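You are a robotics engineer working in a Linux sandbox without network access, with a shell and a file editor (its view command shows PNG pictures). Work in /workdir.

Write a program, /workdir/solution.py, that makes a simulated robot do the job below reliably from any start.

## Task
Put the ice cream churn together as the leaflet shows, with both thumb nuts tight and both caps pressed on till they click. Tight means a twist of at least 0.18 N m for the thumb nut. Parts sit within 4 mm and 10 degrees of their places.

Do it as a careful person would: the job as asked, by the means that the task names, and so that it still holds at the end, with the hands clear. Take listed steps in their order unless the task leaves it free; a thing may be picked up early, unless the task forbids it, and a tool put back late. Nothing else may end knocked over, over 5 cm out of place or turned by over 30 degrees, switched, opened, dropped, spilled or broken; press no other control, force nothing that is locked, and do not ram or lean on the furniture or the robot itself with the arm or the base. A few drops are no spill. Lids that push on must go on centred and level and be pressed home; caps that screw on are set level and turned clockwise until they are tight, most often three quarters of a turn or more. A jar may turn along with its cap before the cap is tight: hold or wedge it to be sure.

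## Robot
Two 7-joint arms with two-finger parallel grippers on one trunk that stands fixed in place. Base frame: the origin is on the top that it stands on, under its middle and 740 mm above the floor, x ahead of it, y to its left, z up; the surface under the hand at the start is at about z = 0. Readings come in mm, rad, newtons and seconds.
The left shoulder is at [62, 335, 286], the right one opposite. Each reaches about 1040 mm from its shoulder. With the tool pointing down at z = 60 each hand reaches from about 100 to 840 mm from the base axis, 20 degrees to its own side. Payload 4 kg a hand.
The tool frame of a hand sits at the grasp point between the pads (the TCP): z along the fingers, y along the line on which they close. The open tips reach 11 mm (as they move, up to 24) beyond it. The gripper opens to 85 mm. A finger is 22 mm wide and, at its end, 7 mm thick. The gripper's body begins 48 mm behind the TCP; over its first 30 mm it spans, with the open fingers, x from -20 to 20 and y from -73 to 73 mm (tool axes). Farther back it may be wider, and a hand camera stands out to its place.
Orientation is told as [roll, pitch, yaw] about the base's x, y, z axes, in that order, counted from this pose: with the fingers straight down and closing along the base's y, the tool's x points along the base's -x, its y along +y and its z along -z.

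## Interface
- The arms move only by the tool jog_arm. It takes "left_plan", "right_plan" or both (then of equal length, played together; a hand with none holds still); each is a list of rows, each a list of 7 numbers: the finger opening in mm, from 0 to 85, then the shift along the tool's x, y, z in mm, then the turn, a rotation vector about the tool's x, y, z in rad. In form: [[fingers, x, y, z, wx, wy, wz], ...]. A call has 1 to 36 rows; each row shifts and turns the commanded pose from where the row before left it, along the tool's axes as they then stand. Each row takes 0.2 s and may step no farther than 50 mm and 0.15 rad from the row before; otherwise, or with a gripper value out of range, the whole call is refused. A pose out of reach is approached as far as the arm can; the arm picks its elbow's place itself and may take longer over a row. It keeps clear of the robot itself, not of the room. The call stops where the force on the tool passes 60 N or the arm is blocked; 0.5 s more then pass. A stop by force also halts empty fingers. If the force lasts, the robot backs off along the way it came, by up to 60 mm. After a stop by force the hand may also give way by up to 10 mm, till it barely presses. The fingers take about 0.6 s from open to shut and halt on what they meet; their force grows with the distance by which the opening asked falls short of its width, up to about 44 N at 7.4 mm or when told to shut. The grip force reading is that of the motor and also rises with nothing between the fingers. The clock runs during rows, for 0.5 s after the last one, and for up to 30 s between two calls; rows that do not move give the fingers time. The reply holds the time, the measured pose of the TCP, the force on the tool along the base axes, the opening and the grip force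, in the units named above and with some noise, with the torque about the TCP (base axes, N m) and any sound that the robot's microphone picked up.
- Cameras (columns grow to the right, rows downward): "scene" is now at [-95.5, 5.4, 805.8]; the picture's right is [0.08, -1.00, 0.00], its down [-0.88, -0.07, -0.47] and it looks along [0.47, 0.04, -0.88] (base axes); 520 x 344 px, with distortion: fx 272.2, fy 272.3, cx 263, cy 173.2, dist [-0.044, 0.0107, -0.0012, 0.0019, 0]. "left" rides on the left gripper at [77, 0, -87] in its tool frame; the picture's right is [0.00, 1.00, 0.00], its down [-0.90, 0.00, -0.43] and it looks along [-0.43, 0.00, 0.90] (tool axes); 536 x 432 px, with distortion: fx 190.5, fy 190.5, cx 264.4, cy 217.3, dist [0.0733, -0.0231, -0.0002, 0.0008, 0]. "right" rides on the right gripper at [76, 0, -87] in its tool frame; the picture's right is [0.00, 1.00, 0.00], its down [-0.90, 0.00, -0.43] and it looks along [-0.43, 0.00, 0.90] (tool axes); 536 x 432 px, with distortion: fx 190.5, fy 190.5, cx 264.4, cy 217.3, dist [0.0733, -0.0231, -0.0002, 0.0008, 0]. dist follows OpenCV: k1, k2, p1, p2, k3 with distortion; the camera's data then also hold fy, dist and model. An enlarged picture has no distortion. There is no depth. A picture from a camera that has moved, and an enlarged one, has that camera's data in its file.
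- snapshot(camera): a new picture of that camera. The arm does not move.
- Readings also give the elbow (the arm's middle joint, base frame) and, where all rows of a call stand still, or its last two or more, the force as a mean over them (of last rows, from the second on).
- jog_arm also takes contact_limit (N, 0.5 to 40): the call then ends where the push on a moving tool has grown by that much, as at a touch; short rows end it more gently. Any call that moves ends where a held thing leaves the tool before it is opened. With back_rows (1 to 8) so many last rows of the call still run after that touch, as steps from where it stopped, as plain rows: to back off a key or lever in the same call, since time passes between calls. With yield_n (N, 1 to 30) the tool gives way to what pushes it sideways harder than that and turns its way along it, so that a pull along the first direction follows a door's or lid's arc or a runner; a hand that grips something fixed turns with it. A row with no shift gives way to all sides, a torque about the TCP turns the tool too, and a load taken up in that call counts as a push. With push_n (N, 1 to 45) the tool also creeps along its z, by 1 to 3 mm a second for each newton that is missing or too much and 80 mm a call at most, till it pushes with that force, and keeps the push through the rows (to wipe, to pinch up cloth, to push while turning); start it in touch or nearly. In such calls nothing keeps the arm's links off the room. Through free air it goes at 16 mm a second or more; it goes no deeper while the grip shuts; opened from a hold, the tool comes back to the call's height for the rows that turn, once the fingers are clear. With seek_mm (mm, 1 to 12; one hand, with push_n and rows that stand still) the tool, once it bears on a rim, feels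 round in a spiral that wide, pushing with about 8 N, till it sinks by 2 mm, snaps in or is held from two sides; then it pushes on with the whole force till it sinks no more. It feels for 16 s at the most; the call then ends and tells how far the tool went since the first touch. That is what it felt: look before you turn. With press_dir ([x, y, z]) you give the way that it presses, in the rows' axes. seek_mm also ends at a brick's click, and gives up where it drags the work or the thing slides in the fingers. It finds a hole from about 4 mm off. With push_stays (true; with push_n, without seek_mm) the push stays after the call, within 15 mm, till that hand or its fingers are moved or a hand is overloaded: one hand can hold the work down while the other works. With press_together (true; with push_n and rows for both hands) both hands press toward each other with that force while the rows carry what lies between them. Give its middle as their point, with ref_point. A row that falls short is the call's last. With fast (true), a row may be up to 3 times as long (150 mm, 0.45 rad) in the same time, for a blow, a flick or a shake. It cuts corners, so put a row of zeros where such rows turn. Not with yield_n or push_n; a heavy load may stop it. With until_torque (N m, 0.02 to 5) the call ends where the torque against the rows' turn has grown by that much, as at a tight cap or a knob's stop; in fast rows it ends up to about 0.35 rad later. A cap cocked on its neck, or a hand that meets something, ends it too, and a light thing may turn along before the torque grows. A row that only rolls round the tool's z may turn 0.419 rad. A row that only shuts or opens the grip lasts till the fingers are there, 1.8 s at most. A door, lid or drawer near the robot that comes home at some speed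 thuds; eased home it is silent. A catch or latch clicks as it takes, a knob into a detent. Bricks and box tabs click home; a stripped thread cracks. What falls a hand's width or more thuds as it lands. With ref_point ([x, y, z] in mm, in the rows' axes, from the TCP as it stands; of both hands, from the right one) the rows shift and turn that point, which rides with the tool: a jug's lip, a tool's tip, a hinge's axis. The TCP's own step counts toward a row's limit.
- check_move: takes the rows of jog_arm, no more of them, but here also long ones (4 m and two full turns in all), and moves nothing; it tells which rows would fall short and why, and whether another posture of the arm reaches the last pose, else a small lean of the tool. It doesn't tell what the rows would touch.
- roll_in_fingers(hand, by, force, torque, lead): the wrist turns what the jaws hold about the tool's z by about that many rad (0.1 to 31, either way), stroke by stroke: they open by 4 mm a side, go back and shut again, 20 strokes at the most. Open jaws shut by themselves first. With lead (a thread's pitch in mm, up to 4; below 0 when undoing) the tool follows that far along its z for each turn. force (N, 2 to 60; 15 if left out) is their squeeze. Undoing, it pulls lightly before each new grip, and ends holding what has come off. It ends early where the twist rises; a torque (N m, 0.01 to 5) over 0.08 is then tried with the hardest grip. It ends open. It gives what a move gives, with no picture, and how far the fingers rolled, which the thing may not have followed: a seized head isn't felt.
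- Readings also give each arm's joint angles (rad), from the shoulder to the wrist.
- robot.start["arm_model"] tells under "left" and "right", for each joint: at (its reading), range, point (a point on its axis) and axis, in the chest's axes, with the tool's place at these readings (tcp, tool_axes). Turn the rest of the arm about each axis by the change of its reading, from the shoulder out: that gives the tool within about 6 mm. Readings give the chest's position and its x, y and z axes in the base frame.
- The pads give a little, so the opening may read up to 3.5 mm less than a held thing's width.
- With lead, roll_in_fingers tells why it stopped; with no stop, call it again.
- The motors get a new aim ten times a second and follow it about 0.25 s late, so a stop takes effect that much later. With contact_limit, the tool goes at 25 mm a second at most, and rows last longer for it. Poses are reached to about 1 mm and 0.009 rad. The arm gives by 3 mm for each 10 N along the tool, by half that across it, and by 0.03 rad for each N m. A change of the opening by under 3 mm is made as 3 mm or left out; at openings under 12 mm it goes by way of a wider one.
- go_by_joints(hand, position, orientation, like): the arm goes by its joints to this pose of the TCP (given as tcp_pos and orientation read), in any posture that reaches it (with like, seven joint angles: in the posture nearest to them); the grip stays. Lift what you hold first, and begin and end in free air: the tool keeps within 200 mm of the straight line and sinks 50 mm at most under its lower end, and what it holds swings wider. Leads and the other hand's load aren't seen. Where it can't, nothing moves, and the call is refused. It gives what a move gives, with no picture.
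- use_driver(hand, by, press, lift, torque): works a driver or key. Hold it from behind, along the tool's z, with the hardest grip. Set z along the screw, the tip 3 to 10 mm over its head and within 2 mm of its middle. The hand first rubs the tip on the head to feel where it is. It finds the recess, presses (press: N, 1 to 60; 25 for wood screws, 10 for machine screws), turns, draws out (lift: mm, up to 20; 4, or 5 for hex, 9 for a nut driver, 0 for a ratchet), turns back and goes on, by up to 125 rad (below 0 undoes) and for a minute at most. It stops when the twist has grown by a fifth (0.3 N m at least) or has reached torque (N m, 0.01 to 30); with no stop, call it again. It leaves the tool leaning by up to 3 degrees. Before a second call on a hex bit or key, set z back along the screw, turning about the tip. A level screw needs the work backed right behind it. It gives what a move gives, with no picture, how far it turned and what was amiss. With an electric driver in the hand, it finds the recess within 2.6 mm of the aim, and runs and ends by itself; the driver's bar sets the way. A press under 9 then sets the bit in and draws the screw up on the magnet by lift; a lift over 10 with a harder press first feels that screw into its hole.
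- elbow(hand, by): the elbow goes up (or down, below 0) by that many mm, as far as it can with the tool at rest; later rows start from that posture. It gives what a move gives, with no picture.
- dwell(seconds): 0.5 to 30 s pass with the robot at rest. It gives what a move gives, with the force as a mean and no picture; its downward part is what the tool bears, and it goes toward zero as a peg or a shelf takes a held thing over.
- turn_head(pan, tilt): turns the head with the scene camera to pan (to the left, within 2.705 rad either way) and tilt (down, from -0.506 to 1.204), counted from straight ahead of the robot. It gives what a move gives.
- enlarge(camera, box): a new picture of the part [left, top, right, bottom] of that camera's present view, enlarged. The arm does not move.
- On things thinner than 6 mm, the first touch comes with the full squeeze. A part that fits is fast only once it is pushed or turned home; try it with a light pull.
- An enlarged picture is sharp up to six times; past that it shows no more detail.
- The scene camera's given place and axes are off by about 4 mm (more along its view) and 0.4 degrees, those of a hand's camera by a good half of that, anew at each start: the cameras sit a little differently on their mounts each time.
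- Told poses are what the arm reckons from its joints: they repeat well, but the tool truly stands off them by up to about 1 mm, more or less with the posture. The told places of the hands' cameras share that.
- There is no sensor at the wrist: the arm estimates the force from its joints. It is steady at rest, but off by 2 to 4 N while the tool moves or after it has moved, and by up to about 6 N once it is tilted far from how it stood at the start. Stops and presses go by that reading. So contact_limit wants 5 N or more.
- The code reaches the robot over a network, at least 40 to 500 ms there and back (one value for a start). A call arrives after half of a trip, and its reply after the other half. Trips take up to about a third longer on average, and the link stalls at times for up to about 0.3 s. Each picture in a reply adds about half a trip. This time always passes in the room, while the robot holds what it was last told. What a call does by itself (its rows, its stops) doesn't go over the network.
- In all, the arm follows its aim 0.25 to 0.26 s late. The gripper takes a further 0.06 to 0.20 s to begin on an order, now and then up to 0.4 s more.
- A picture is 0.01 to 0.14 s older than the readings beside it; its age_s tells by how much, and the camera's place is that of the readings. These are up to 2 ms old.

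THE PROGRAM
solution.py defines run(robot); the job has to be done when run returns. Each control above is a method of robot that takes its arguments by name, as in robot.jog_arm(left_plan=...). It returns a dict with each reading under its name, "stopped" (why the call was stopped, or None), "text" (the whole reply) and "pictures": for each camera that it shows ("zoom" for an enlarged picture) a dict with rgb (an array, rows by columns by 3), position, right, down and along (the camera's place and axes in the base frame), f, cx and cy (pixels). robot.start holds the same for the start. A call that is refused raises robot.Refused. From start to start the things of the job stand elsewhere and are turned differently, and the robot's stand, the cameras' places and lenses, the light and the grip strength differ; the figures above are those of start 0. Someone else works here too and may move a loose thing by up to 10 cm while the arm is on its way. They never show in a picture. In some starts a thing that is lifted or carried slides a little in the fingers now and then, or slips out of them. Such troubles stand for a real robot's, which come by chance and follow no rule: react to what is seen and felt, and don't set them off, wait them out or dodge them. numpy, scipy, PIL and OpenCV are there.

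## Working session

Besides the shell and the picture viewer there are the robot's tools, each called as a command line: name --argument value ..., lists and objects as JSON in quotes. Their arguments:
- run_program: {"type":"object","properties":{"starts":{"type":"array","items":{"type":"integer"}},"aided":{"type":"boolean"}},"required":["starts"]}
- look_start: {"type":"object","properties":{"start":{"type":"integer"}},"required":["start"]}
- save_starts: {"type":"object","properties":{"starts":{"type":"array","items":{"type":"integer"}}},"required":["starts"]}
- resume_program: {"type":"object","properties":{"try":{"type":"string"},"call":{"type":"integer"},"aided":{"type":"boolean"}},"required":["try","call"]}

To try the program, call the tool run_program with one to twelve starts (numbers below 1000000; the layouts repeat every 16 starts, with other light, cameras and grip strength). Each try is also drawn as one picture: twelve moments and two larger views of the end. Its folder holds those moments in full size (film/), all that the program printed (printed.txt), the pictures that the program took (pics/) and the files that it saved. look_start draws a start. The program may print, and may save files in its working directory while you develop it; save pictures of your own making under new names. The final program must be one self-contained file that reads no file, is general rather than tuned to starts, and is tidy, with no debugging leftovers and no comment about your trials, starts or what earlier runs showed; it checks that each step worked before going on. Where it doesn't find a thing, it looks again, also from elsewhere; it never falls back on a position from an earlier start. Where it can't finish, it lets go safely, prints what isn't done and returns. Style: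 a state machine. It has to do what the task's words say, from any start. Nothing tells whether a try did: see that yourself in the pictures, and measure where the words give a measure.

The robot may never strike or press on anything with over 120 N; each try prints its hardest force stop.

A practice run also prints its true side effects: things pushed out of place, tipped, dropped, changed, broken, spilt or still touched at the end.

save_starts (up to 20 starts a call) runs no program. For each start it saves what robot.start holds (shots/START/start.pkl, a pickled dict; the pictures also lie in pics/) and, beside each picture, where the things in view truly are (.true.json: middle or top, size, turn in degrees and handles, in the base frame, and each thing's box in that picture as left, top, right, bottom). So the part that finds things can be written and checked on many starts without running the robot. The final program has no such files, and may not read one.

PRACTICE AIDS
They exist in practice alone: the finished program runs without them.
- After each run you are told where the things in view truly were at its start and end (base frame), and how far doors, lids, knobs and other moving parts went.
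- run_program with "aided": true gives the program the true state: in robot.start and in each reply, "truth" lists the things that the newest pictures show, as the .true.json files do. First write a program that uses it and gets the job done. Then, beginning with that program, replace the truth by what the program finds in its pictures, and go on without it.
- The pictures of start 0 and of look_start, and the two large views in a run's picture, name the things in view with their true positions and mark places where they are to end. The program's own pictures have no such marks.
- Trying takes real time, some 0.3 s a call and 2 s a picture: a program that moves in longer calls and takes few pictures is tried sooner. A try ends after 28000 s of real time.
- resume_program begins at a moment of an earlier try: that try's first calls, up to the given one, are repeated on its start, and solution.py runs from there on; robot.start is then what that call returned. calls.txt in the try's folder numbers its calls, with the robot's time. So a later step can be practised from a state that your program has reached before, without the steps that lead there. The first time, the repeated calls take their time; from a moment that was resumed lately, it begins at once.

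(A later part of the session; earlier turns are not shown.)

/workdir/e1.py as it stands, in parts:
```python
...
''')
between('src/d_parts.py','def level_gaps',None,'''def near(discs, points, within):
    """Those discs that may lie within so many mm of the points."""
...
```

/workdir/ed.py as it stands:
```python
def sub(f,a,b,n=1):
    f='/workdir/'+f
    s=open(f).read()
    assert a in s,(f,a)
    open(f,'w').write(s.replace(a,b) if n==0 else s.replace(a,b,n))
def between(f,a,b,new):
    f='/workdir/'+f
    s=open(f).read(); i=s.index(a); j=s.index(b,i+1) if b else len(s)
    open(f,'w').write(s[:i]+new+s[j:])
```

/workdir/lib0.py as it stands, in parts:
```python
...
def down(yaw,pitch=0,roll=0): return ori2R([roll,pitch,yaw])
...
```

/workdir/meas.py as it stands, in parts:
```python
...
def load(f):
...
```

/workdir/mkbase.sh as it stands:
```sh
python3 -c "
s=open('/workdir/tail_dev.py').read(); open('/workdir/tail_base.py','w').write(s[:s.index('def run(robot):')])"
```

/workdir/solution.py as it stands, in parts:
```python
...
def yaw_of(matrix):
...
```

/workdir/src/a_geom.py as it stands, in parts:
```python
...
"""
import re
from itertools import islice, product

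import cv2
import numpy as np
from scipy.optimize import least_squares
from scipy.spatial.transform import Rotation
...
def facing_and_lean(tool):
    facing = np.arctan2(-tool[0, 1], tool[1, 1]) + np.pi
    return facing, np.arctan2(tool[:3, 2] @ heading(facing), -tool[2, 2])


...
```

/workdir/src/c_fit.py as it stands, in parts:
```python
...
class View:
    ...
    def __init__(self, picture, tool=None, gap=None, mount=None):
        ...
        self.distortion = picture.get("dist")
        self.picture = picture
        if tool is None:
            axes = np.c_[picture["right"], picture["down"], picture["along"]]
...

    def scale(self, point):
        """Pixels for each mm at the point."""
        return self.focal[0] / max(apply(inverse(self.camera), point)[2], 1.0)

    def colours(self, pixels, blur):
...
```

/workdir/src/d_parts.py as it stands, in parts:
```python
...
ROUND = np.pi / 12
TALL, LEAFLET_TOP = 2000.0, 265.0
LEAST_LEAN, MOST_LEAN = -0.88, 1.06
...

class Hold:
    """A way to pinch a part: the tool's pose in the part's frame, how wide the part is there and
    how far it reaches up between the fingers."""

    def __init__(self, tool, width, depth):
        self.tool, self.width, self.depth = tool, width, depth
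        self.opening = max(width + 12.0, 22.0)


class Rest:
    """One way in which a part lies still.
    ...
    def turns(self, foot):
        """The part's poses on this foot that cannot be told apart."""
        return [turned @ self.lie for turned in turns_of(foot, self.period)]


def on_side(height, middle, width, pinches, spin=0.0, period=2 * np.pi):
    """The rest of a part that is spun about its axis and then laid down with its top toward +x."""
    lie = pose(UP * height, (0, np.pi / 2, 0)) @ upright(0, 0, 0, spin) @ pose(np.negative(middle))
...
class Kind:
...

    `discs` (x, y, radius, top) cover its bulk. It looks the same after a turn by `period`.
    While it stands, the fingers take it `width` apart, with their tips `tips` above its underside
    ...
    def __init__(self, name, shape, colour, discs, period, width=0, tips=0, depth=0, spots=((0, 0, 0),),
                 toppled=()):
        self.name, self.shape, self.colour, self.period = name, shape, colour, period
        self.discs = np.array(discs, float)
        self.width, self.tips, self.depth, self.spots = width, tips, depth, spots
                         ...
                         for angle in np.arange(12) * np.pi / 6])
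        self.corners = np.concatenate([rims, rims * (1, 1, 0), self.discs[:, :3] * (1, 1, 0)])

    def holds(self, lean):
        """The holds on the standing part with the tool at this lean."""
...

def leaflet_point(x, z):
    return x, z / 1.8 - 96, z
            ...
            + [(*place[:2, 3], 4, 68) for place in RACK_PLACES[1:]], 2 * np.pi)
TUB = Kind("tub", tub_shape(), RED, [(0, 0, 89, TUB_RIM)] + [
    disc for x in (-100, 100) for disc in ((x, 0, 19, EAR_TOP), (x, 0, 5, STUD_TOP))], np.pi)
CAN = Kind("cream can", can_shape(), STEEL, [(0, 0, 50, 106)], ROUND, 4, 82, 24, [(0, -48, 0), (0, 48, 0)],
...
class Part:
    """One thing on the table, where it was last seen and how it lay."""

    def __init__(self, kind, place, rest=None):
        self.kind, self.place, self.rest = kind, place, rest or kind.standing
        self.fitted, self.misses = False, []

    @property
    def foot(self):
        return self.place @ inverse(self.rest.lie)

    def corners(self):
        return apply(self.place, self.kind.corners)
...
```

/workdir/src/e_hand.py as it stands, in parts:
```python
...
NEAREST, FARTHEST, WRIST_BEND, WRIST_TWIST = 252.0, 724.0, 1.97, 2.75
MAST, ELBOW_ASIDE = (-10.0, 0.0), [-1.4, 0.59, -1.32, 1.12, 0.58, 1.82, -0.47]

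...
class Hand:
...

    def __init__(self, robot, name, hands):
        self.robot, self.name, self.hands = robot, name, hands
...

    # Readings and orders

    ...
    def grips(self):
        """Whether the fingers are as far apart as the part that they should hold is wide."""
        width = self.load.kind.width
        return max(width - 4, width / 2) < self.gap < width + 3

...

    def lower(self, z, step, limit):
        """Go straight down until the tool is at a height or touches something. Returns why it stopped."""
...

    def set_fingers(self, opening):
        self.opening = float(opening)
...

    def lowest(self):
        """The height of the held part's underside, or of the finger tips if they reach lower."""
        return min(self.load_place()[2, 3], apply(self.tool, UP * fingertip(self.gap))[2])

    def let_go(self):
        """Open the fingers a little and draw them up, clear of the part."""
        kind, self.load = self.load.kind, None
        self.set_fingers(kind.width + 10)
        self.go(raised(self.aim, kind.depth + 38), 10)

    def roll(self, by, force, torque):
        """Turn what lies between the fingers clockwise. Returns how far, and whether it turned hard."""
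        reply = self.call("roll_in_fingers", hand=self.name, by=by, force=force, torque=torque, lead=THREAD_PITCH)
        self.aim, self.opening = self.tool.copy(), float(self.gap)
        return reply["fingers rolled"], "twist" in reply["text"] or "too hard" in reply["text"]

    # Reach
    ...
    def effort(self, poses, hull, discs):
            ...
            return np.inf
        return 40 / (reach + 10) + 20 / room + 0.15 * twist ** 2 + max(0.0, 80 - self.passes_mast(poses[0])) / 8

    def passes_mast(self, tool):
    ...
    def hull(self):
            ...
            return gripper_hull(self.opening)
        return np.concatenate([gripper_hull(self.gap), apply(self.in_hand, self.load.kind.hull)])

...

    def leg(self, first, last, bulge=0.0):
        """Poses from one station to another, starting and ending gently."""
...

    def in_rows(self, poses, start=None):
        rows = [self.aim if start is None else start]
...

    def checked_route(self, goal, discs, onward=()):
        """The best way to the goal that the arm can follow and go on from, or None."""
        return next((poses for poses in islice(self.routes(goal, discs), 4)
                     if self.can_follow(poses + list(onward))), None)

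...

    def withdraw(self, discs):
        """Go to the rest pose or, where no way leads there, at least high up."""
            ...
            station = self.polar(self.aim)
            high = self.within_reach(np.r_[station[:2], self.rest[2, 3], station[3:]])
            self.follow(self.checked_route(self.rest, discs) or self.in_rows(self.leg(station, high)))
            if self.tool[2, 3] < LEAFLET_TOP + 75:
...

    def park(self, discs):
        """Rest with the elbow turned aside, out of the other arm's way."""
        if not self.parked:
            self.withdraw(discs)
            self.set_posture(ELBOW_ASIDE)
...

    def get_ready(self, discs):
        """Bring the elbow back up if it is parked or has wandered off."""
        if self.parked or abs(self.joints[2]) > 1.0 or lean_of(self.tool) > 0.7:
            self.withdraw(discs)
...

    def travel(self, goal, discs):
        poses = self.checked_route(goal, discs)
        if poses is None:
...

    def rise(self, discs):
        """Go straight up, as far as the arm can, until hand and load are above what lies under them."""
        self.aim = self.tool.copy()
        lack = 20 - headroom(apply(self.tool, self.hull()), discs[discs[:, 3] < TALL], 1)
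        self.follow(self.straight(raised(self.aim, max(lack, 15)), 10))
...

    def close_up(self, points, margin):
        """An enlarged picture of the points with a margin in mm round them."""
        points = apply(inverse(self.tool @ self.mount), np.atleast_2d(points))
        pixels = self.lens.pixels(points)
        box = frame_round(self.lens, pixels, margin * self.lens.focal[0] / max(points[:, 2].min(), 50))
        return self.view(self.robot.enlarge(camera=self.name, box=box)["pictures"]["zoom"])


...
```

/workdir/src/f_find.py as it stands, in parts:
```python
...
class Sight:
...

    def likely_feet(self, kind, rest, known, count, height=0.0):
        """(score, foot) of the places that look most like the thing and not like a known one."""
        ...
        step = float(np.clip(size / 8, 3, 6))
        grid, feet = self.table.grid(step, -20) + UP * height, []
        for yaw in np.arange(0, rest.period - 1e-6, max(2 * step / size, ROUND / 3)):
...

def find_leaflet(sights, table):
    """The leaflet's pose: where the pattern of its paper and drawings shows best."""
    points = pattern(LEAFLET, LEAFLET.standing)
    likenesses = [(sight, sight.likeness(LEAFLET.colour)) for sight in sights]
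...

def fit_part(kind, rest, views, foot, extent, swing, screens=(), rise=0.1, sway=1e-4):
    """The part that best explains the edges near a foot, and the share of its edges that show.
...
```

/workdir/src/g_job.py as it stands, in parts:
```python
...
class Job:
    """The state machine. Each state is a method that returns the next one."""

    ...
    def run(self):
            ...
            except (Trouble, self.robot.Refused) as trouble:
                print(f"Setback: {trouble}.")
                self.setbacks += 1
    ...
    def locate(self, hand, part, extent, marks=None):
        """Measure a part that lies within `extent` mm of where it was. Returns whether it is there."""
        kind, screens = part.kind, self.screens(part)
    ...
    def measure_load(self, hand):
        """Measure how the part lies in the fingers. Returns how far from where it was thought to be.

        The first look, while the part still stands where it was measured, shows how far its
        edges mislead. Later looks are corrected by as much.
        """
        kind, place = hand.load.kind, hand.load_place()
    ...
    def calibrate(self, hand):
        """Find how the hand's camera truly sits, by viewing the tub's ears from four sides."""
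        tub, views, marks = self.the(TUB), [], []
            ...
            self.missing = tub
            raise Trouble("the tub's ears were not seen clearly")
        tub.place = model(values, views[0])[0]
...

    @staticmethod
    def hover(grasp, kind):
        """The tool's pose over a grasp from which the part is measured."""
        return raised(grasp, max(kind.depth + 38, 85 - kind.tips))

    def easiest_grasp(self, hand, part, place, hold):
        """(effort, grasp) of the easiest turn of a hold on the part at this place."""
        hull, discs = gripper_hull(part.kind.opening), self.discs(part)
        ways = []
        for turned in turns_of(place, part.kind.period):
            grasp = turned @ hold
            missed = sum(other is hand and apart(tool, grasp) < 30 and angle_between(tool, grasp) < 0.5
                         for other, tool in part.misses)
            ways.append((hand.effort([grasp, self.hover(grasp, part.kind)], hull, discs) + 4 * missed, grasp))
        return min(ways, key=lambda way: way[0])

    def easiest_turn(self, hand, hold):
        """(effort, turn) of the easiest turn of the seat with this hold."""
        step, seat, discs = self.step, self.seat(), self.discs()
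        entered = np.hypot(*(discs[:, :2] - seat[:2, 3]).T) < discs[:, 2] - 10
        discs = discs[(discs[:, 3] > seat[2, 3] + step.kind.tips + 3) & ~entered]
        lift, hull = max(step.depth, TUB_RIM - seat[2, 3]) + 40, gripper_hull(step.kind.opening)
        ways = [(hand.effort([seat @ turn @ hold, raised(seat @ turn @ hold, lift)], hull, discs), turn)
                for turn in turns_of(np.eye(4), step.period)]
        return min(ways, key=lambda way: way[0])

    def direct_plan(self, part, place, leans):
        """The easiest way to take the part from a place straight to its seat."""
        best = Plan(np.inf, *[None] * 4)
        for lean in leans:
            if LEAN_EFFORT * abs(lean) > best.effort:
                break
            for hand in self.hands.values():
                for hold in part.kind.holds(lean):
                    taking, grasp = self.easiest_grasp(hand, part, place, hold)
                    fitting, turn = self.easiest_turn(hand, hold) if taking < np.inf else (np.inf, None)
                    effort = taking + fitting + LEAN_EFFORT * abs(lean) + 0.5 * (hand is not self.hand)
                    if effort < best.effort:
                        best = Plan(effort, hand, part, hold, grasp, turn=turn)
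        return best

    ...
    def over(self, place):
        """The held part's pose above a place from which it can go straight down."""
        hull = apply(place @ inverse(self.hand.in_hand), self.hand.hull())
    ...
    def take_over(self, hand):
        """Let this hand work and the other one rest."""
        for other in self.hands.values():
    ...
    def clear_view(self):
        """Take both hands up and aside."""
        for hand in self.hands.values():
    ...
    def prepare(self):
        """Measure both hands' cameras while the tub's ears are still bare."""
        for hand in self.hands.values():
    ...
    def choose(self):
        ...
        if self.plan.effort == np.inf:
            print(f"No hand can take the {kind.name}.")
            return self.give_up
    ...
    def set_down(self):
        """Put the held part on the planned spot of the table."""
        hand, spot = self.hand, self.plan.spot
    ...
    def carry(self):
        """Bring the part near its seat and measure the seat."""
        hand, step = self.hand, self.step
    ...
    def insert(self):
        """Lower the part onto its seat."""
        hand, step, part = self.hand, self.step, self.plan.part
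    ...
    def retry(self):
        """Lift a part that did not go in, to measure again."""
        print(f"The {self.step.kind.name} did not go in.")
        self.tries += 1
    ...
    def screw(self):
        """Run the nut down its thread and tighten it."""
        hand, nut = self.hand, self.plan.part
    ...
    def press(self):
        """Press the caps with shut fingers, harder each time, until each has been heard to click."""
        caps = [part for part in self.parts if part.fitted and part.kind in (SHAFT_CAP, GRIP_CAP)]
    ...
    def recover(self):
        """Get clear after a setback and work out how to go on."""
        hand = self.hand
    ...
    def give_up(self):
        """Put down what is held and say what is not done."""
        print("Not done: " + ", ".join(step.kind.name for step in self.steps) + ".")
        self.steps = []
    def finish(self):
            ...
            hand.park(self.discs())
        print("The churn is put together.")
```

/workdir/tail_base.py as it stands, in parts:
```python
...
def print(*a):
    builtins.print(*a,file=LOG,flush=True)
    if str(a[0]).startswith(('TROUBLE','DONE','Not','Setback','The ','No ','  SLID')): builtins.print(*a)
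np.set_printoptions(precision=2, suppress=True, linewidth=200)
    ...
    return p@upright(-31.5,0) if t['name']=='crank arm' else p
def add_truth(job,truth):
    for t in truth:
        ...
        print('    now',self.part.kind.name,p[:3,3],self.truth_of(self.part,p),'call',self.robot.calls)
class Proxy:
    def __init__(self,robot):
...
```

```bash
cd /workdir && python3 - <<'E'
from ed import *
sub('src/a_geom.py','''import re
from itertools''','''import re
from functools import lru_cache
from itertools''')
sub('src/a_geom.py','''from scipy.optimize import''','''from scipy.ndimage import maximum_filter1d
from scipy.optimize import''')

# parts
between('src/d_parts.py','class Hold:','class Rest:','''class Hold:
    """A way to pinch a part: the tool's pose in the part's frame, how wide the part is there, how
    far it reaches up between the fingers, and the middle of the pinch in the tool's frame."""

    def __init__(self, tool, width, depth, middle):
        self.tool, self.width, self.depth, self.middle = tool, width, depth, middle
        self.opening = max(width + 12.0, 22.0)


''')
sub('src/d_parts.py','''    `discs` (x, y, radius, top) cover its bulk.''','''    `shape` holds its sharp edges, `rough` also those that only serve to tell it from afar.
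    `discs` (x, y, radius, top) cover its bulk.''')
sub('src/d_parts.py','''                 toppled=()):
        self.name, self.shape, self.colour, self.period = name, shape, colour, period
''','''                 toppled=(), rough=None):
        self.name, self.shape, self.rough, self.colour = name, shape, rough or shape, colour
''')
between('src/d_parts.py','    def holds(self, lean):','def leaflet_point','''    def standing_holds(self, lean):
        """The holds on the standing part with the tool at this lean."""
        sideways, tip = 7 * np.clip(lean / 0.3, -1, 1), fingertip(self.width)
        height = self.tips + 11 * abs(np.sin(lean))
        holds = [Hold(backed_off(tool_pose((x, y, height) + sideways * heading(facing), facing, lean), tip),
                      self.width, self.depth, UP * (tip - self.depth / 2)) for x, y, facing in self.spots]
        taller = self.discs[self.discs[:, 3] > self.tips + self.depth + 2]
        return [hold for hold in holds if clearance(apply(hold.tool, gripper_hull(hold.opening)), taller) > 3]

    @lru_cache(maxsize=None)
    def holds(self, source, target):
        """(effort, hold) of the holds that pick the part up from one rest and put it down in another."""
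        if source is self.standing:
            leans = LEANS[:1] if self in (CAN, SCRAPER, NUT) else LEANS
            return [(10 * abs(lean), hold) for lean in leans for hold in self.standing_holds(lean)]
        holds = []
        for pinch, facing, lean in product(source.pinches, (0, np.pi), np.arange(-5, 7) * np.pi / 18):
            tool = inverse(source.lie) @ tool_pose(apply(source.lie, pinch), facing, lean)
            last_lean = facing_and_lean(target.lie @ tool)[1]
            if LEAST_LEAN < last_lean < MOST_LEAN:
                holds.append((3 * (lean ** 2 + last_lean ** 2), deepest_hold(tool, source, target)))
        return sorted(holds, key=lambda hold: hold[0])


def deepest_hold(tool, source, target):
    """The hold whose pads best cover the tool's point while their corners stay above the table."""
    def merit(tip):
        corners = apply(tool, [tip + (11, 0, 0), tip - (11, 0, 0)])
        drop = max(0.0, 0.5 - apply(target.lie, corners)[:, 2].min())
        if apply(source.lie, corners)[:, 2].min() < 0.5 or drop > 5:
            return -np.inf
        return min(tip[2], 11 - abs(tip[0])) + 0.1 * tip[2] - 0.4 * drop

    tip = max((np.array([x, 0, z]) for x in np.arange(-9, 9.1, 1) for z in np.arange(-3, 13, 0.5)), key=merit)
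    middle = UP * fingertip(source.width) - tip
    return Hold(tool @ pose(-middle), source.width, tip[2] + 22, middle)


''')
sub('src/d_parts.py','''TUB = Kind("tub", tub_shape(), RED, [(0, 0, 89, TUB_RIM)] + [
    disc for x in (-100, 100) for disc in ((x, 0, 19, EAR_TOP), (x, 0, 5, STUD_TOP))], np.pi)''',
'''TUB = Kind("tub", ears_shape(), RED, [(0, 0, 89, TUB_RIM)] + [
    disc for x in (-100, 100) for disc in ((x, 0, 19, EAR_TOP), (x, 0, 5, STUD_TOP))], np.pi, rough=tub_shape())''')
sub('src/d_parts.py','''    def __init__(self, kind, place, rest=None):
        self.kind, self.place, self.rest = kind, place, rest or kind.standing
        self.fitted, self.misses = False, []
''','''    def __init__(self, kind, place, rest=None):
        self.kind, self.place, self.rest = kind, place, rest or kind.standing
        self.fitted, self.held, self.upset = kind is TUB, False, False
''')
sub('src/d_parts.py','''    """One thing on the table, where it was last seen and how it lay."""
''','''    """One thing on the table, where it was last seen and how it lay. `upset` says that it has been
    dropped or put down, so that it may have toppled."""
''')
sub('src/d_parts.py','''        return [turned @ self.lie for turned in turns_of(foot, self.period)]
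''','''        return [turned @ self.lie for turned in turns_of(foot, self.period)]

    def foot_of(self, place):
        return place @ inverse(self.lie)
''')
sub('src/d_parts.py','''    @property
    def foot(self):
        return self.place @ inverse(self.rest.lie)

''','')

# finding
between('src/f_find.py','def fit_part(',None,'''def fit_rest(shape, rest, views, foot, extent, swing, screens=(), rise=0.1, sway=1e-4):
    """The pose near a foot that best explains the edges in the views, and the share of edges that show.

    It is sought within `extent` mm and `swing` rad, and may `rise` and `sway` by about so much.
    """
    swing = 0 if rest.period == ROUND else swing
    spread = (1, 1, rise, sway, sway, 0.03 if swing else 1e-4)
    return max((settle_on_edges(shape, views, found @ rest.lie, spread, screens, found)
                for found in level_search(shape, views, foot, rest.lie, extent, swing, screens)),
               key=lambda fit: fit[1])


class Bench:
    """What is known about the table and the things on it."""

    def __init__(self):
        self.table, self.parts = None, []
        self.fixtures = [(0, 0, 57, 110), (*MAST, 44, TALL)]

    def the(self, kind):
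        return next(part for part in self.parts if part.kind is kind)

    def discs(self, left_out=None):
        return np.concatenate([self.fixtures] + [part.discs() for part in self.parts
                                                 if part is not left_out and not part.held])

    def discs_round(self, part, place):
        """The discs that a hand must keep off at this place of a part: not those under or within it."""
        discs = self.discs(part)
        gaps = level_gaps(place[None, :3, 3], discs)[0]
        return discs[(discs[:, 3] > place[2, 3] + part.kind.tips + 3) & (gaps > -10)] if place[2, 3] > 0 else discs

    def screens(self, part):
        """The fitted parts that may hide this one."""
        return [(other.kind.rough, other.place) for other in self.parts if other is not part and other.fitted]

    def drop_risk(self, points):
        """How much of a way lies where a falling part would be lost: near the edge or over the tub."""
        over_tub = level_gaps(points, self.the(TUB).discs()[:1])[:, 0] < 15
        return (np.clip(1 - self.table.inside(points) / 80, 0, 2) + over_tub).sum()

    def free_spots(self, part, count):
        """Points well apart and with room all round to put the part down on, the best first."""
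        points = self.table.grid(25, 80)
        room = level_gaps(points, self.discs(part)).min(1) - np.linalg.norm(part.kind.corners[:, :2], axis=1).max()
        feet = np.array([upright(*point) for point in points[room > 20]])
        merits = np.minimum(room[room > 20], 80) - np.linalg.norm(feet[:, :2, 3] - part.place[:2, 3], axis=1) / 6
        return feet[peaks(feet, merits, count, 70)]
''')
sub('src/f_find.py','''    def likely_feet(self, kind, rest, known, count, height=0.0):''','''    def likely_feet(self, kind, rest, known, count):''')
sub('src/f_find.py','self.table.grid(step, -20) + UP * height, []','self.table.grid(step, -20), []')
sub('src/f_find.py','''

def find_leaflet(''','''
    def recognise(self, kind, rests, known, hints=()):
        """The part of this kind that shows clearest when enlarged, or None.

        `hints` are places where it may stand that its colour would not give away.
        """
        likely = [(1, kind.standing, foot) for foot in hints] + [
            (score, rest, foot) for rest in rests for score, foot in self.likely_feet(kind, rest, known, 3)]
        best, least_share, zooms = None, 0.45 if kind in (TUB, RACK) else 0.55, []
        for _, rest, foot in sorted(likely, key=lambda found: -found[0]):
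            corners = apply(foot @ rest.lie, kind.corners)
            size = np.linalg.norm(corners[:, :2] - foot[:2, 3], axis=1).max()
            if not self.view.covers(self.view.project(corners.mean(0))):
                continue
            view = next((view for other, view in zooms if apart(other, foot) < 8 and size < 25), None)
            if view is None:
                view = self.zoom(corners, 20)
                zooms.append((foot, view))
            yaws = [0] if rest is kind.standing else np.arange(0, rest.period - 0.01, 0.5 if size < 25 else np.pi)
            for yaw in yaws:
                place, share = fit_rest(kind.rough, rest, [view], foot @ upright(0, 0, 0, yaw),
                                        np.clip(size / 8, 10, 24), np.clip(20 / size, 0.1, 0.3), rise=3)
                if share > least_share:
                    best, least_share = Part(kind, at_height(place, (foot @ rest.lie)[2, 3]), rest), share
        return best


def find_leaflet(''')
E
git mv 2>/dev/null; mv src/f_find.py src/e_find.py; mv src/e_hand.py src/f_hand.py
python3 - <<'E'
import os; os.chdir('/workdir')
from ed import *
H='src/f_hand.py'
sub('src/d_parts.py','TALL, LEAFLET_TOP = 2000.0, 265.0','TALL, LEAFLET_TOP, MAST = 2000.0, 265.0, (-10.0, 0.0)')
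sub(H,'MAST, ELBOW_ASIDE = (-10.0, 0.0), [-1.4','ELBOW_ASIDE = [-1.4')
between(H,'    def __init__(self, robot, name, hands):','    # Readings and orders','''    def __init__(self, robot, name, hands, bench):
        self.robot, self.name, self.hands, self.bench = robot, name, hands, bench
        self.side, self.caps_home = 1 if name == "left" else -1, 0
        self.read(robot.start)
        self.shoulder = np.add(robot.start["chest position"], robot.start["arm_model"][name]["point"][1])
        bench.fixtures.append((*self.shoulder[:2], 56, TALL))
        self.aim, self.opening = self.tool.copy(), 85.0
        self.lens = View(robot.start["pictures"][name])
        self.mount, self.calibrated = inverse(self.tool) @ self.lens.camera, False
        self.load = self.hold = self.in_hand = self.first_look = None
        self.rest, self.parked = self.from_polar((0.75 * self.side, 440, 410, 0, 0)), False
        self.mishaps = []

''')
sub(H,"        width = self.load.kind.width\n","        width = self.hold.width\n")
between(H,'    def lower(self, z, step, limit):','    def set_fingers','''    def feel(self, shift, step, limit):
        """Go straight on by a shift, or until the tool touches something. Returns why it stopped."""
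        return self.follow(self.straight(shifted(self.aim, shift), step), contact_limit=limit)

''')
between(H,'    def lowest(self):','    def roll(','''    def lowest(self):
        """The height of the held part's underside, or of the finger tips if they reach lower."""
        return min(self.load_place()[2, 3], apply(self.tool, UP * fingertip(self.gap))[2])

    def unload(self):
        part, self.load = self.load, None
        part.held = False
        return part

    def let_go(self):
        """Open the fingers a little and draw them back, clear of the part."""
        self.unload()
        self.set_fingers(self.hold.width + 10)
        self.go(backed_off(self.aim, self.hold.depth + 38), 10)

''')
sub(H,'''        facing = np.arctan2(-tool[0, 1], tool[1, 1]) + np.pi
        lean = np.arctan2(tool[:3, 2] @ heading(facing), -tool[2, 2])
''','''        facing, lean = facing_and_lean(tool)
''')
sub(H,'''        return 40 / (reach + 10) + 20 / room + 0.15 * twist ** 2 + max(0.0, 80 - self.passes_mast(poses[0])) / 8
''','''        mishaps = sum(apart(tool, poses[0]) < 30 and angle_between(tool, poses[0]) < 0.5 for tool in self.mishaps)
        return (40 / (reach + 10) + 20 / room + 0.15 * twist ** 2 + 3 * mishaps
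                + max(0.0, 80 - self.passes_mast(poses[0])) / 8)
''')
sub(H,'self.load.kind.hull','self.load.kind.corners')
between(H,'    def leg(self, first, last, bulge=0.0):','    def in_rows(','''    @staticmethod
    def track(first, last, bulge=0.0):
        """Stations from one to another, at most a row apart, that start and end gently."""
        change = last - first
        length = np.linalg.norm([change[0] * max(first[1], last[1]), change[1], change[2]]) + 2 * abs(bulge)
        turn = abs(change[0] + change[3]) + abs(change[4])
        rows = max(length / (0.8 * ROW_SHIFT), turn / (0.9 * ROW_TURN))
        speeds = np.r_[0, 0.3, 0.7, np.ones(int(max(np.ceil(rows) - 2, 0))), 0.7, 0.3] if rows > 0.02 else np.ones(1)
        shares = (np.cumsum(speeds) / speeds.sum())[:, None]
        return first + shares * change + np.sin(np.pi * shares) * (0, bulge, 0, 0, 0)

    def poses(self, track):
        return [self.from_polar(self.within_reach(station)) for station in track]

    def lifted(self, track, ends, hull, discs, beside, above):
        """A level track raised over the discs, or None. A held part stays low as long as it can."""
        track = track.copy()
        for _ in range(4):
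            lack = np.array([above - headroom(apply(tool, hull), discs, beside) for tool in self.poses(track)])
            if lack.max() > 500:
                break
            if lack.max() < 1 and (track[[0, -1], 2] >= ends).all():
                return track
            heights = track[:, 2] + np.maximum(lack, 0)
            heights[[0, -1]] = np.maximum(heights[[0, -1]], ends)
            heights = maximum_filter1d(heights, 3 if self.load else 2 * len(track) + 1)
            track[:, 2] = np.minimum(np.maximum.accumulate(heights), np.maximum.accumulate(heights[::-1])[::-1])
        return None

    def routes(self, goal, discs, start=None):
        """Ways up, round the shoulder and down to the goal that keep clear of the discs, best first."""
        hull, first, last = self.hull(), self.polar(self.aim if start is None else start), self.polar(goal)
        if start is None and abs(first[3]) > 2:
            first[3] = abs(first[3]) * np.sign(-self.side * self.joints[6])
        ends = first[2], last[2]
        level = [np.r_[station[:2], min(ends), station[3:]] for station in (first, last)]
        tracks = [self.track(*level, bulge) for bulge in (0, -60, 60, -120, 120, -180, 180)]
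        if self.load:
            tracks.sort(key=lambda track: 0.1 * len(track) + self.bench.drop_risk(
                np.array([apply(tool, self.in_hand[:3, 3]) for tool in self.poses(track)])))
        for beside, above in ((50, 35), (20, 20)) if self.load else ((100, 30), (50, 25), (20, 15)):
            for track in tracks:
                track = self.lifted(track, ends, hull, discs, beside, above)
                if track is not None:
                    poses = self.poses([*self.track(first, track[0])[1:], *track[1:], *self.track(track[-1], last)[1:]])
                    if all(self.spare_reach(tool) >= 0 and clearance(apply(tool, hull), discs) > 1
                           for tool in poses[2:]):
                        yield self.in_rows(poses + [goal], start)

''')
sub(H,'''    def checked_route(self, goal, discs, onward=()):
        """The best way to the goal that the arm can follow and go on from, or None."""
        return next((poses for poses in islice(self.routes(goal, discs), 4)
''','''    def checked_route(self, goal, onward=()):
        """The best way to the goal that the arm can follow and go on from, or None."""
        return next((poses for poses in islice(self.routes(goal, self.bench.discs()), 4)
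''')
sub(H,'def withdraw(self, discs):','def withdraw(self):')
sub(H,'''            high = self.within_reach(np.r_[station[:2], self.rest[2, 3], station[3:]])
            self.follow(self.checked_route(self.rest, discs) or self.in_rows(self.leg(station, high)))''',
'''            upward = self.track(station, np.r_[station[:2], self.rest[2, 3], station[3:]])
            self.follow(self.checked_route(self.rest) or self.in_rows(self.poses(upward)))''')
sub(H,'def park(self, discs):','def park(self):')
sub(H,'def get_ready(self, discs):','def get_ready(self):')
sub(H,'self.withdraw(discs)','self.withdraw()',0)
sub(H,'''        if self.parked or abs(self.joints[2]) > 1.0 or lean_of(self.tool) > 0.7:''','''        if self.parked or abs(self.joints[2]) > 1.0:''')
sub(H,'''    def travel(self, goal, discs):
        poses = self.checked_route(goal, discs)''','''    def travel(self, goal):
        poses = self.checked_route(goal)''')
sub(H,'''    def rise(self, discs):
        """Go straight up, as far as the arm can, until hand and load are above what lies under them."""
        self.aim = self.tool.copy()
''','''    def rise(self):
        """Go straight up, as far as the arm can, until hand and load are above what lies under them."""
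        self.aim, discs = self.tool.copy(), self.bench.discs()
''')
between(H,'    def close_up(self, points, margin):',None,'''    def close_up(self, points, margin):
        """An enlarged picture of the points with a margin in mm round them."""
        box = self.view(self.lens.picture).frame_round(points, margin)
        return self.view(self.robot.enlarge(camera=self.name, box=box)["pictures"]["zoom"])


''')
sub('src/c_fit.py','''    def scale(self, point):
        """Pixels for each mm at the point."""
        return self.focal[0] / max(apply(inverse(self.camera), point)[2], 1.0)
''','''    def frame_round(self, points, margin):
        """A box of the picture's own proportions that holds the points and a margin in mm round them."""
        points, size = apply(inverse(self.camera), points), np.array(self.rgb.shape[1::-1], float)
        pixels, margin = self.pixels(points), margin * self.focal[0] / max(points[:, 2].min(), 50)
        low, high = np.clip([pixels.min(0) - margin, pixels.max(0) + margin], 0, size)
        extent = size * np.clip(((high - low) / size).max(), 1 / 6, 1)
        corner = np.clip((low + high - extent) / 2, 0, size - extent)
        return [int(value) for value in (*corner, *(corner + extent))]
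''')
sub('src/c_fit.py','''        self.picture = picture
''','''        self.picture = picture
''')
E
grep -n "\.scale(" src/*.py; cat runs/030_start19/log.txt | head -60
```

```text
parts 14 leaflet 1
    posture 21 left [-0.21 -0.09 -0.93  1.96 -0.07  1.23  0.9 ]
    posture 25 left [-0.46 -0.13 -1.12  1.96 -0.13  1.24 -0.52]
    posture 29 left [-0.91 -0.45 -1.19  1.96 -0.42  1.38 -1.51]
calibrated left [-0.58  0.07 -0.01  1.16  0.02  0.62 -0.    0.   -0.  ] [-0.54  0.01 -0.01  1.1  -0.41  0.61 -0.    0.    0.  ] 0.8906078
    posture 39 right [ 0.78  0.61 -0.96  0.92  0.51  1.81  1.88]
calibrated right [-0.05 -0.06  0.01  1.68  0.13  2.06 -0.    0.    0.  ] [-0.05  0.01  0.01  1.49 -0.03  2.2  -0.    0.    0.  ] 0.8675269
PLAN cream can right effort 1.5 polar [  0.74 391.7  106.48   0.18   0.  ] spot None call 56 t 93.9
[0] locate cream can 0.89 at [390.4 -97.6  -0.1] -22.0 moved [ 0.2  0.5 -0.1] [-0. -0.  0.] | true-mine [-0.4 -0.4  0.1] yaw -22.0 tilt 0 z [0.0, 106.0]
[1] locate cream can 0.9 at [390.3 -97.7  -0.1] -22.0 moved [-0.  -0.1 -0. ] [-0. -0.  0.] | true-mine [-0.3 -0.3  0.1] yaw -22.0 tilt 0 z [0.0, 106.0]
gap 3.5 force [-0.7  0.   0.3] tool [ 0.63  0.01 -0.5 ]
[2] held cream can 0.89 at [391.2 -96.9  -0. ] 53.1 moved [ 1.2 -0.2  0.1] [-0.1  0.1  0. ] | true-mine [-0.3  0.   0. ] yaw -21.0 tilt 0 z [0.0, 106.0]
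[3] locate tub 0.9 at [240.5 134.2  -0. ] -52.0 moved [ 0.1 -0.3 -0. ] [ 0.  0. -0.] | true-mine [ 0.5 -0.2  0. ] yaw -52.0 tilt 0 z [0.0, 162.0]
[4] held cream can 0.82 at [324.6 161.9 210.7] 128.1 moved [ 0.2  0.7 -0.5] [ 0.5 -0.   0. ] | true-mine [ 0.1 -0.3  0.3] yaw 54.0 tilt 1 z [210.0, 317.0]
[5] held cream can 0.87 at [240.2 134.5  43.1] 128.1 moved [-0.   0.2  0.1] [0.1 0.  0. ] | true-mine [ 0.5  0.3 -0.1] yaw 54.0 tilt 0 z [43.0, 149.0]
  down True off seat [-0.4  0.2  0. ] force [ 0.4 -0.6 -2.7]
[6] seated cream can 0.82 at [240.3 134.   11.9] 128.0 moved [-0.   0.3 -0.1] [0.  0.1 0. ] | true-mine [-0.3 -0.1  0.1] yaw 54.0 tilt 0 z [12.0, 118.0]
PLAN dasher left effort 2.1 polar [ -1.53 487.37 164.5   -0.82   0.  ] spot None call 90 t 147.2
[7] locate dasher 0.86 at [  81.7 -151.9   -0. ] 44.8 moved [ 0.6 -0.5 -0. ] [ 0.  -0.  -0.2] | true-mine [-0.7 -0.1  0. ] yaw 45.0 tilt 0 z [0.0, 167.0]
[8] locate dasher 0.84 at [  81.5 -151.8   -0. ] 44.7 moved [-0.1  0.3 -0. ] [ 0.  -0.  -0.2] | true-mine [-0.5 -0.2  0. ] yaw 45.0 tilt 0 z [0.0, 167.0]
gap 4.8 force [ 0.  -1.2  1.5] tool [-0.6  -0.29 -0.19]
[9] held dasher 0.78 at [  81.7 -152.1   -0. ] -135.3 moved [0.1 0.3 0. ] [0.  0.3 0.1] | true-mine [-0.6 -0.   0. ] yaw 45.0 tilt 0 z [0.0, 167.0]
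[10] locate cream can 0.87 at [240.  133.9  12. ] 128.0 moved [0.  0.6 0. ] [ 0. -0. -0.] | true-mine [-0.   0.1  0. ] yaw 54.0 tilt 0 z [12.0, 118.0]
[11] held dasher 0.81 at [251.  177.2 141. ] -52.3 moved [-0.1 -0.4  0.3] [-0.2  0.1 -0. ] | true-mine [-0.6  0.4 -1. ] yaw 128.0 tilt 0 z [140.0, 307.0]
[12] held dasher 0.86 at [239.9 133.3  48.6] -52.3 moved [ 0.3 -0.1 -0.1] [-0.  -0.1 -0.1] | true-mine [0.2 0.4 0.5] yaw 128.0 tilt 0 z [48.0, 215.0]
  down True off seat [ 0.2 -0.5  0.5] force [-1.4  0.6  1.4]
[13] seated dasher 0.9 at [240.1 133.8  16.4] -52.4 moved [ 0.1 -0.   0.4] [-0.1  0.  -0.4] | true-mine [-0.2  0.1 -0.4] yaw 128.0 tilt 0 z [16.0, 183.0]
PLAN scraper left effort 8.4 polar [ -1.41 569.98  88.54   2.19   0.  ] spot None call 127 t 219.4
[14] locate scraper 0.72 at [ 156.5 -226.1   22. ] 44.9 moved [ 0.3 -0.4 -0. ] [-0.   0.  -0.1] | true-mine [-0.5  0.1  0.5] yaw 45.0 tilt 0 z [22.0, 79.0]
[15] locate scraper 0.64 at [ 156.7 -225.8   22. ] 45.0 moved [0.4 0.1 0. ] [-0.  -0.   0.1] | true-mine [-0.7 -0.2  0.5] yaw 45.0 tilt 0 z [22.0, 79.0]
gap 12.2 force [-0.2 -0.4  0.6] tool [ 0.17 -0.12 -0.17]
[16] held scraper 0.5 at [ 157.  -225.6   22. ] 45.2 moved [0.3 0.2 0. ] [ 0.2 -0.2 -0. ] | true-mine [-1.  -0.3  0.5] yaw 45.0 tilt 0 z [22.0, 79.0]
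[17] locate dasher 0.85 at [240.9 133.3  16. ] -52.5 moved [ 0.9  0.3 -0. ] [-0.2 -0.3 -0.4] | true-mine [-0.9  0.2  0. ] yaw 128.0 tilt 0 z [16.0, 183.0]
[18] held scraper 0.59 at [212.  111.7 141. ] -51.8 moved [-0.8 -0.  -0.4] [-0.   0.3  0. ] | true-mine [-1.   0.4  0.5] yaw -52.0 tilt 0 z [141.0, 198.0]
[19] held scraper 0.63 at [261.  108.1 105.5] -52.3 moved [ 0.6  0.  -0.4] [ 0.1 -1.1  0. ] | true-mine [-0.6 -0.4  1. ] yaw -52.0 tilt 0 z [106.0, 163.0]
  down True off seat [-0.4 -0.  -1.2] force [ 0.9 -1.2  1.7]
[20] seated scraper 0.83 at [259.2 108.3  51.2] -52.3 moved [-0.6 -1.   1.1] [-0.8  0.2  0.2] | true-mine [-0.6  0.6 -1.7] yaw -52.0 tilt 0 z [50.0, 107.0]
PLAN scraper left effort 8.6 polar [ -1.35 620.19  88.54   2.14   0.  ] spot None call 160 t 271.4
[21] locate scraper 0.63 at [ 198.9 -268.3   22. ] 44.7 moved [ 1.1 -0.1 -0. ] [ 0.   0.  -0.3] | true-mine [-0.9 -0.7  0.5] yaw 45.0 tilt 0 z [22.0, 79.0]
[22] locate scraper 0.57 at [ 199.2 -268.1   22. ] 44.2 moved [ 0.4 -0.1  0. ] [-0.  -0.  -0.5] | true-mine [-1.2 -0.9  0.5] yaw 45.0 tilt 0 z [22.0, 79.0]
gap 12.2 force [ 0.  -1.2  0.9] tool [ 0.25 -0.21  0.76]
[23] held scraper 0.57 at [ 199.5 -267.8   22. ] 44.3 moved [ 0.4 -0.1  0. ] [ 0.  -0.3  0. ] | true-mine [-1.5 -1.   0.5] yaw 44.0 tilt 0 z [22.0, 79.0]
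[24] locate dasher 0.73 at [239.7 134.   16. ] -52.6 moved [-1.3 -0.5  0. ] [ 0.   0.4 -0.2] | true-mine [0.  0.9 0. ] yaw 128.0 tilt 0 z [16.0, 183.0]
[25] held scraper 0.65 at [160.1 150.1 141.2] -52.3 moved [-0.8  0.  -0.4] [ 0.   0.4 -0. ] | true-mine [-0.2  0.1  0.3] yaw -53.0 tilt 0 z [142.0, 199.0]
[26] held scraper 0.47 at [220.6 159.7 106.5] -52.8 moved [0.2 0.1 0.2] [ 0.1 -0.2  0. ] | true-mine [-0.5  0.1  0. ] yaw -53.0 tilt 0 z [107.0, 164.0]
  down True off seat [ 0.1  0.3 -0.5] force [ 1.  -1.1  0.9]
[27] seated scraper 0.03 at [223.3 160.2  50. ] -52.7 moved [ 1.1  2.6 -0. ] [ 0.1  0.  -0. ] | true-mine [-3.2 -0.2  0.5] yaw -53.0 tilt 0 z [50.0, 107.0]
PLAN lid left effort 2.8 polar [ -1.16 585.25  36.15  -0.5    0.  ] spot None call 191 t 320.8
[28] locate lid 0.83 at [ 297.2 -200.9    0. ] -50.0 moved [0.  0.3 0. ] [ 0.  0. -0.] | true-mine [-0.2 -0.1  0.5] yaw -50.0 tilt 0 z [0.0, 25.0]
[29] locate lid 0.7 at [ 297.3 -200.9    0. ] -50.0 moved [ 0.1  0.  -0. ] [ 0.  0. -0.] | true-mine [-0.3 -0.1  0.5] yaw -50.0 tilt 0 z [0.0, 25.0]
gap 30.1 force [ 0.9 -0.1 -0.5] tool [-0.31  0.4   0.44]
[30] held lid 0.67 at [ 297.  -200.7    0. ] -94.7 moved [-0.1  0.1 -0. ] [0.1 0.5 0. ] | true-mine [-0.  -0.1  0.5] yaw -50.0 tilt 0 z [0.0, 25.0]
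[31] locate dasher 0.85 at [239.8 134.4  16. ] -52.1 moved [-0.2  0.3  0. ] [ 0.1 -0.1  0.6] | true-mine [0.1 0.5 0. ] yaw 128.0 tilt 0 z [16.0, 183.0]
[32] held lid 0.74 at [178.5 124.7 202.2] -52.7 moved [0.1 0.  0. ] [ 0.  -0.1  0. ] | true-mine [-0.5  0.3  0.3] yaw -8.0 tilt 1 z [201.0, 228.0]
[33] held lid 0.72 at [240.2 134.6 191.9] -51.8 moved [ 0.1 -0.   0.1] [ 0.1 -0.   0. ] | true-mine [-0.2  0.4 -0.4] yaw -7.0 tilt 1 z [191.0, 218.0]
  down True off seat [ 0.4 -0.8  0.1] force [-0.3 -2.1  1.8]
[34] seated lid 0.84 at [240.3 133.7 111.4] -52.1 moved [ 0.9 -0.3  0.4] [ 0.   0.1 -0. ] | true-mine [-0.3  0.4  0.1] yaw -7.0 tilt 0 z [111.0, 136.0]
PLAN bridge left effort 5.3 polar [  0.2  503.24  22.54   0.51   0.  ] spot None call 218 t 364.5
[35] locate bridge 0.98 at [555.  436.4  -0. ] 40.8 moved [ 0.2  0.3 -0. ] [-0.  -0.  -0.2] | true-mine [ 0.  -0.4  0. ] yaw 41.0 tilt 0 z [0.0, 10.0]
[36] locate bridge 0.97 at [554.9 436.3  -0.1] 40.8 moved [-0.1  0.  -0.1] [-0.  0.  0.] | true-mine [ 0.1 -0.3  0.1] yaw 41.0 tilt 0 z [0.0, 10.0]
```

```bash
cd /workdir && python3 - <<'E'
from ed import *
between('src/e_find.py','    def discs_round(self','    def screens(self','''    def discs_round(self, part, foot):
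        """The discs that a hand must keep off where a part has this foot: not those of its support."""
        discs = self.discs(part)
        if foot[2, 3] < 5:
            return discs
        entered = level_gaps(foot[None, :3, 3], discs)[0] < -10
        return discs[(discs[:, 3] > foot[2, 3] + part.kind.tips + 3) & ~entered]

''')
E
cat > src/g_plan.py <<'E'
# ---------------------------------------------------------------------------------- planning

class Step:
    """One part to be fitted.

    It goes onto the point `mouth` of its support and sinks `depth` from there until it rests.
    Its seat is the same after a turn by `period`. `marks` are the points of the support that
    are looked at to find the mouth.
    """

    def __init__(self, kind, support, mouth, depth, period, marks=None):
        self.kind, self.support, self.mouth, self.depth = kind, support, np.array(mouth, float), depth
        self.period, self.marks = period, np.array(marks or [mouth], float)

    def seat(self, bench):
        """Where the part is to come to rest."""
        support = bench.the(self.support)
        yaw = yaw_of((bench.the(TUB) if self.support is CAN else support).place)
        return upright(*(apply(support.place, self.mouth) - UP * self.depth), yaw)


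STUDS = [(STUD_OFFSET, 0, STUD_TOP), (-STUD_OFFSET, 0, STUD_TOP)]
BLADES = [(BLADE_OFFSET, 0, BLADE_TOP), (-BLADE_OFFSET, 0, BLADE_TOP)]
TANG, PIN = (0, 0, SHAFT_TOP), (PIN_OFFSET, 0, PIN_TOP)
STEPS = [
    Step(CAN, TUB, (0, 0, 33), 33 - TUB_FLOOR, np.pi, STUDS),
    Step(DASHER, CAN, (0, 0, SOCKET_TOP), 23, np.pi),
    Step(SCRAPER, DASHER, BLADES[0], BLADE_TOP - BAR_TOP, np.pi),
    Step(SCRAPER, DASHER, BLADES[1], BLADE_TOP - BAR_TOP, np.pi),
    Step(LID, DASHER, TANG, 71, ROUND),
    Step(BRIDGE, TUB, (0, 0, STUD_TOP), STUD_TOP - EAR_TOP, np.pi, STUDS),
    Step(COLLAR, DASHER, TANG, 34, ROUND),
    Step(NUT, TUB, STUDS[0], 14 - THREAD_LENGTH, ROUND),
    Step(NUT, TUB, STUDS[1], 14 - THREAD_LENGTH, ROUND),
    Step(CRANK, DASHER, TANG, 26, np.pi),
    Step(SHAFT_CAP, DASHER, TANG, 10, ROUND),
    Step(GRIP, CRANK, PIN, PIN_TOP - CRANK_TOP, ROUND),
    Step(GRIP_CAP, CRANK, PIN, 9, ROUND),
]
AWKWARD = 16.0


class Plan:
    """One way to move a part: the hand, the hold, the part's pose when it is taken, and its goal.

    With a `rest`, the goal is a pose on the table. Without, it is a turn of the part's seat.
    """

    def __init__(self, effort=np.inf, hand=None, part=None, hold=None, start=None, goal=None, rest=None):
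        self.effort, self.hand, self.part, self.hold = effort, hand, part, hold
        self.start, self.goal, self.rest = start, goal, rest


def easiest(plans):
    return min(plans, key=lambda plan: plan.effort, default=Plan())


def hover(place, hold):
    """The tool's pose from which a part is measured before it is taken."""
    grasp = place @ hold.tool
    return backed_off(grasp, max(hold.depth + 38, 105 - grasp[2, 3]))


class Planner:
    """Finds the easiest way to bring one part nearer to the seat of a step."""

    def __init__(self, part, step, bench, hands, busy):
        self.part, self.kind, self.step, self.bench, self.hands, self.busy = part, part.kind, step, bench, hands, busy

    def plan(self):
        rest, foot = self.part.rest, self.part.rest.foot_of(self.part.place)
        plan = self.to_seat(rest, foot) if self.goes_direct(rest) else self.to_table(self.next_rest(rest))
        if plan.effort > AWKWARD and not (self.kind is DASHER and rest is DASHER.standing):
            plan = easiest([plan, self.to_table(rest)])
        return plan

    def goes_direct(self, rest):
        return rest is self.kind.standing or self.kind is DASHER

    def next_rest(self, rest):
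        return rest.tips_into or self.kind.standing

    def grasp(self, hand, hold, rest, foot):
        """(effort, place) of the easiest turn of the part on this foot for a hold."""
        hull, discs = gripper_hull(hold.opening), self.bench.discs_round(self.part, foot)
        return min(((hand.effort([place @ hold.tool, hover(place, hold)], hull, discs), place)
                    for place in rest.turns(foot)), key=lambda way: way[0])

    @lru_cache(maxsize=64)
    def fitting(self, hand, hold):
        """(effort, turn) of the easiest turn of the seat for a hold."""
        seat = self.step.seat(self.bench)
        hull, discs = gripper_hull(hold.opening), self.bench.discs_round(self.part, seat)
        lift = max(self.step.depth, TUB_RIM - seat[2, 3]) + 40
        return min(((hand.effort([seat @ turn @ hold.tool, raised(seat @ turn @ hold.tool, lift)], hull, discs), turn)
                    for turn in turns_of(np.eye(4), self.step.period)), key=lambda way: way[0])

    def ways(self, rest, foot, target, goal):
        """The easiest plan from a foot; goal(hand, hold) gives the effort and the goal that follow."""
        best = Plan()
        for (effort, hold), hand in product(self.kind.holds(rest, target), self.hands):
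            effort += 0.5 * (hand is not self.busy)
            if effort < best.effort:
                taking, start = self.grasp(hand, hold, rest, foot)
                if effort + taking < best.effort:
                    leaving, end = goal(hand, hold)
                    best = easiest([best, Plan(effort + taking + leaving, hand, self.part, hold, start, end)])
        return best

    def to_seat(self, rest, foot):
        return self.ways(rest, foot, self.kind.standing, self.fitting)

    def onward(self, rest, foot):
        """The effort of taking the part up again from a foot."""
        if self.goes_direct(rest):
            return self.to_seat(rest, foot).effort
        return self.ways(rest, foot, self.next_rest(rest), lambda hand, hold: (0, None)).effort

    def to_table(self, target):
        """The easiest way to put the part down in a rest, on a free spot from which it can go on."""
        feet = [spot @ upright(0, 0, 0, yaw) for spot in self.bench.free_spots(self.part, 12)
                for yaw in np.arange(0, target.period - 0.01, np.pi / 5)]
        spots = sorted(((self.onward(target, foot) + apart(foot, self.part.place) / 100, foot) for foot in feet),
                       key=lambda spot: spot[0])

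        def goal(hand, hold):
            best = np.inf, None
            for onward, foot in spots:
                if onward < best[0]:
                    leaving, place = self.grasp(hand, hold, target, foot)
                    best = min(best, (onward + leaving, place), key=lambda way: way[0])
            return best

        plan = self.ways(self.part.rest, self.part.rest.foot_of(self.part.place), target, goal)
        plan.rest = target
        return plan


E
git rm -q --cached x 2>/dev/null; rm src/g_job.py
cat > src/h_job.py <<'E'
# ---------------------------------------------------------------------------------- the job

HEAD_TILT, HEAD_PANS = 1.1, (0.7, -0.7, 1.5, -1.5, 0.0)
MAST_JOINTS = [60 * BALL, (*MAST, 110) + 40 * BALL, (*MAST, 360) + 32 * BALL]
GOOD_FIT, MOST_SETBACKS, MOST_PLANS = 0.35, 25, 30
RETRY_SHIFTS = [(0, 0, 0)] * 4 + [size * heading(k * np.pi / 2 + size) for size in (1.5, 3) for k in range(4)]


class Job:
    """The state machine. Each state is a method that returns the next one."""

    def __init__(self, robot):
        self.robot, self.bench, self.hands = robot, Bench(), {}
        for name in ("left", "right"):
            self.hands[name] = Hand(robot, name, self.hands, self.bench)
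        self.steps = list(STEPS)
        self.wanted = [TUB, RACK, CAN, LID, BRIDGE, CRANK, GRIP, NUT, NUT, COLLAR, SHAFT_CAP, GRIP_CAP]
        self.hand = self.plan = self.lost = None
        self.setbacks = self.plans = self.tries = self.presses = 0

    def run(self):
        state = self.clear_view
        while state:
            try:
                state = state()
            except (Trouble, self.robot.Refused) as trouble:
                print(f"Setback: {trouble}.")
                self.setbacks += 1
                state = self.recover if self.setbacks <= MOST_SETBACKS else self.give_up
                state = state if self.steps else None

    @property
    def step(self):
        return self.steps[0]

    def seat(self):
        """The seat of this step, turned as planned."""
        return self.step.seat(self.bench) @ self.plan.goal

    def take_over(self, hand):
        """Let this hand work and the other one rest."""
        for other in self.hands.values():
            if other is not hand:
                other.park()
        self.hand = hand
        hand.get_ready()

    # Looking for things

    def robot_bodies(self):
        return [np.r_[low, high] for low, high in zip(MAST_JOINTS, MAST_JOINTS[1:])] + [
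            body for hand in self.hands.values() for body in hand.bodies()]

    def head_view(self, pan):
        self.robot.turn_head(pan=pan, tilt=HEAD_TILT)
        return View(self.robot.snapshot(camera="scene")["pictures"]["scene"])

    def head_sight(self, pan):
        def zoom(points, margin):
            return View(self.robot.enlarge(camera="scene", box=view.frame_round(points, margin))["pictures"]["zoom"])

        view = self.head_view(pan)
        neck = np.r_[MAST_JOINTS[-1], apply(view.camera, (0, 90, 120) + 14 * BALL)]
        return Sight(view, zoom, self.bench.table, self.robot_bodies() + [neck])

    def hand_sight(self, hand):
        return Sight(hand.snapshot(), hand.close_up, self.bench.table, self.robot_bodies())

    def look_from_above(self, focus, count):
        """Sights from high over points of the table, in the order of their distance from the focus."""
        table = self.bench.table
        points = sorted(table.grid(150, 50), key=lambda point: np.linalg.norm(point - focus))
        for point in ([focus] + points)[:count]:
            ways = []
            for hand in self.hands.values():
                wished = np.r_[hand.polar(upright(*point))[:2] - (0, 60), 330, 0, 0]
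                station = hand.within_reach(wished)
                effort = hand.effort([hand.from_polar(station)], hand.hull(), self.bench.discs())
                ways.append((effort + abs(station[1] - wished[1]) / 20 + 4 * (hand is not self.hand), hand, station))
            effort, hand, station = min(ways, key=lambda way: way[0])
            if effort < 25:
                self.take_over(hand)
                route = hand.checked_route(hand.from_polar(station))
                if route:
                    hand.move(route)
                    yield self.hand_sight(hand)

    def sights(self):
        """Ever new sights of the table, beginning where a lost part was last."""
        if self.lost:
            focus = self.lost.place[:3, 3] * (1, 1, 0)
            yield from self.look_from_above(focus, 1)
            self.hand.park()
        for pan in HEAD_PANS[::-1]:
            yield self.head_sight(pan)
        self.robot.turn_head(pan=0, tilt=HEAD_TILT)
        for hand in self.hands.values():
            yield self.hand_sight(hand)
        if not self.lost:
            tubs = [part.place[:3, 3] for part in self.bench.parts if part.kind is TUB]
            focus = tubs[0] if tubs else self.bench.table.frame[:3, 3]
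        yield from self.look_from_above(focus, 99)

    def pick_out(self, sight, kind):
        """Note a wanted thing if the sight shows it."""
        lost = self.lost and self.lost.kind is kind
        hints = [place for part in self.bench.parts if part.kind is RACK and lost and kind in (DASHER, SCRAPER)
                 for place in (part.place @ RACK_PLACES)[slice(1) if kind is DASHER else slice(1, 3)]]
        part = sight.recognise(kind, kind.rests if lost else [kind.standing], self.bench.parts, hints)
        self.log_found(kind, part)
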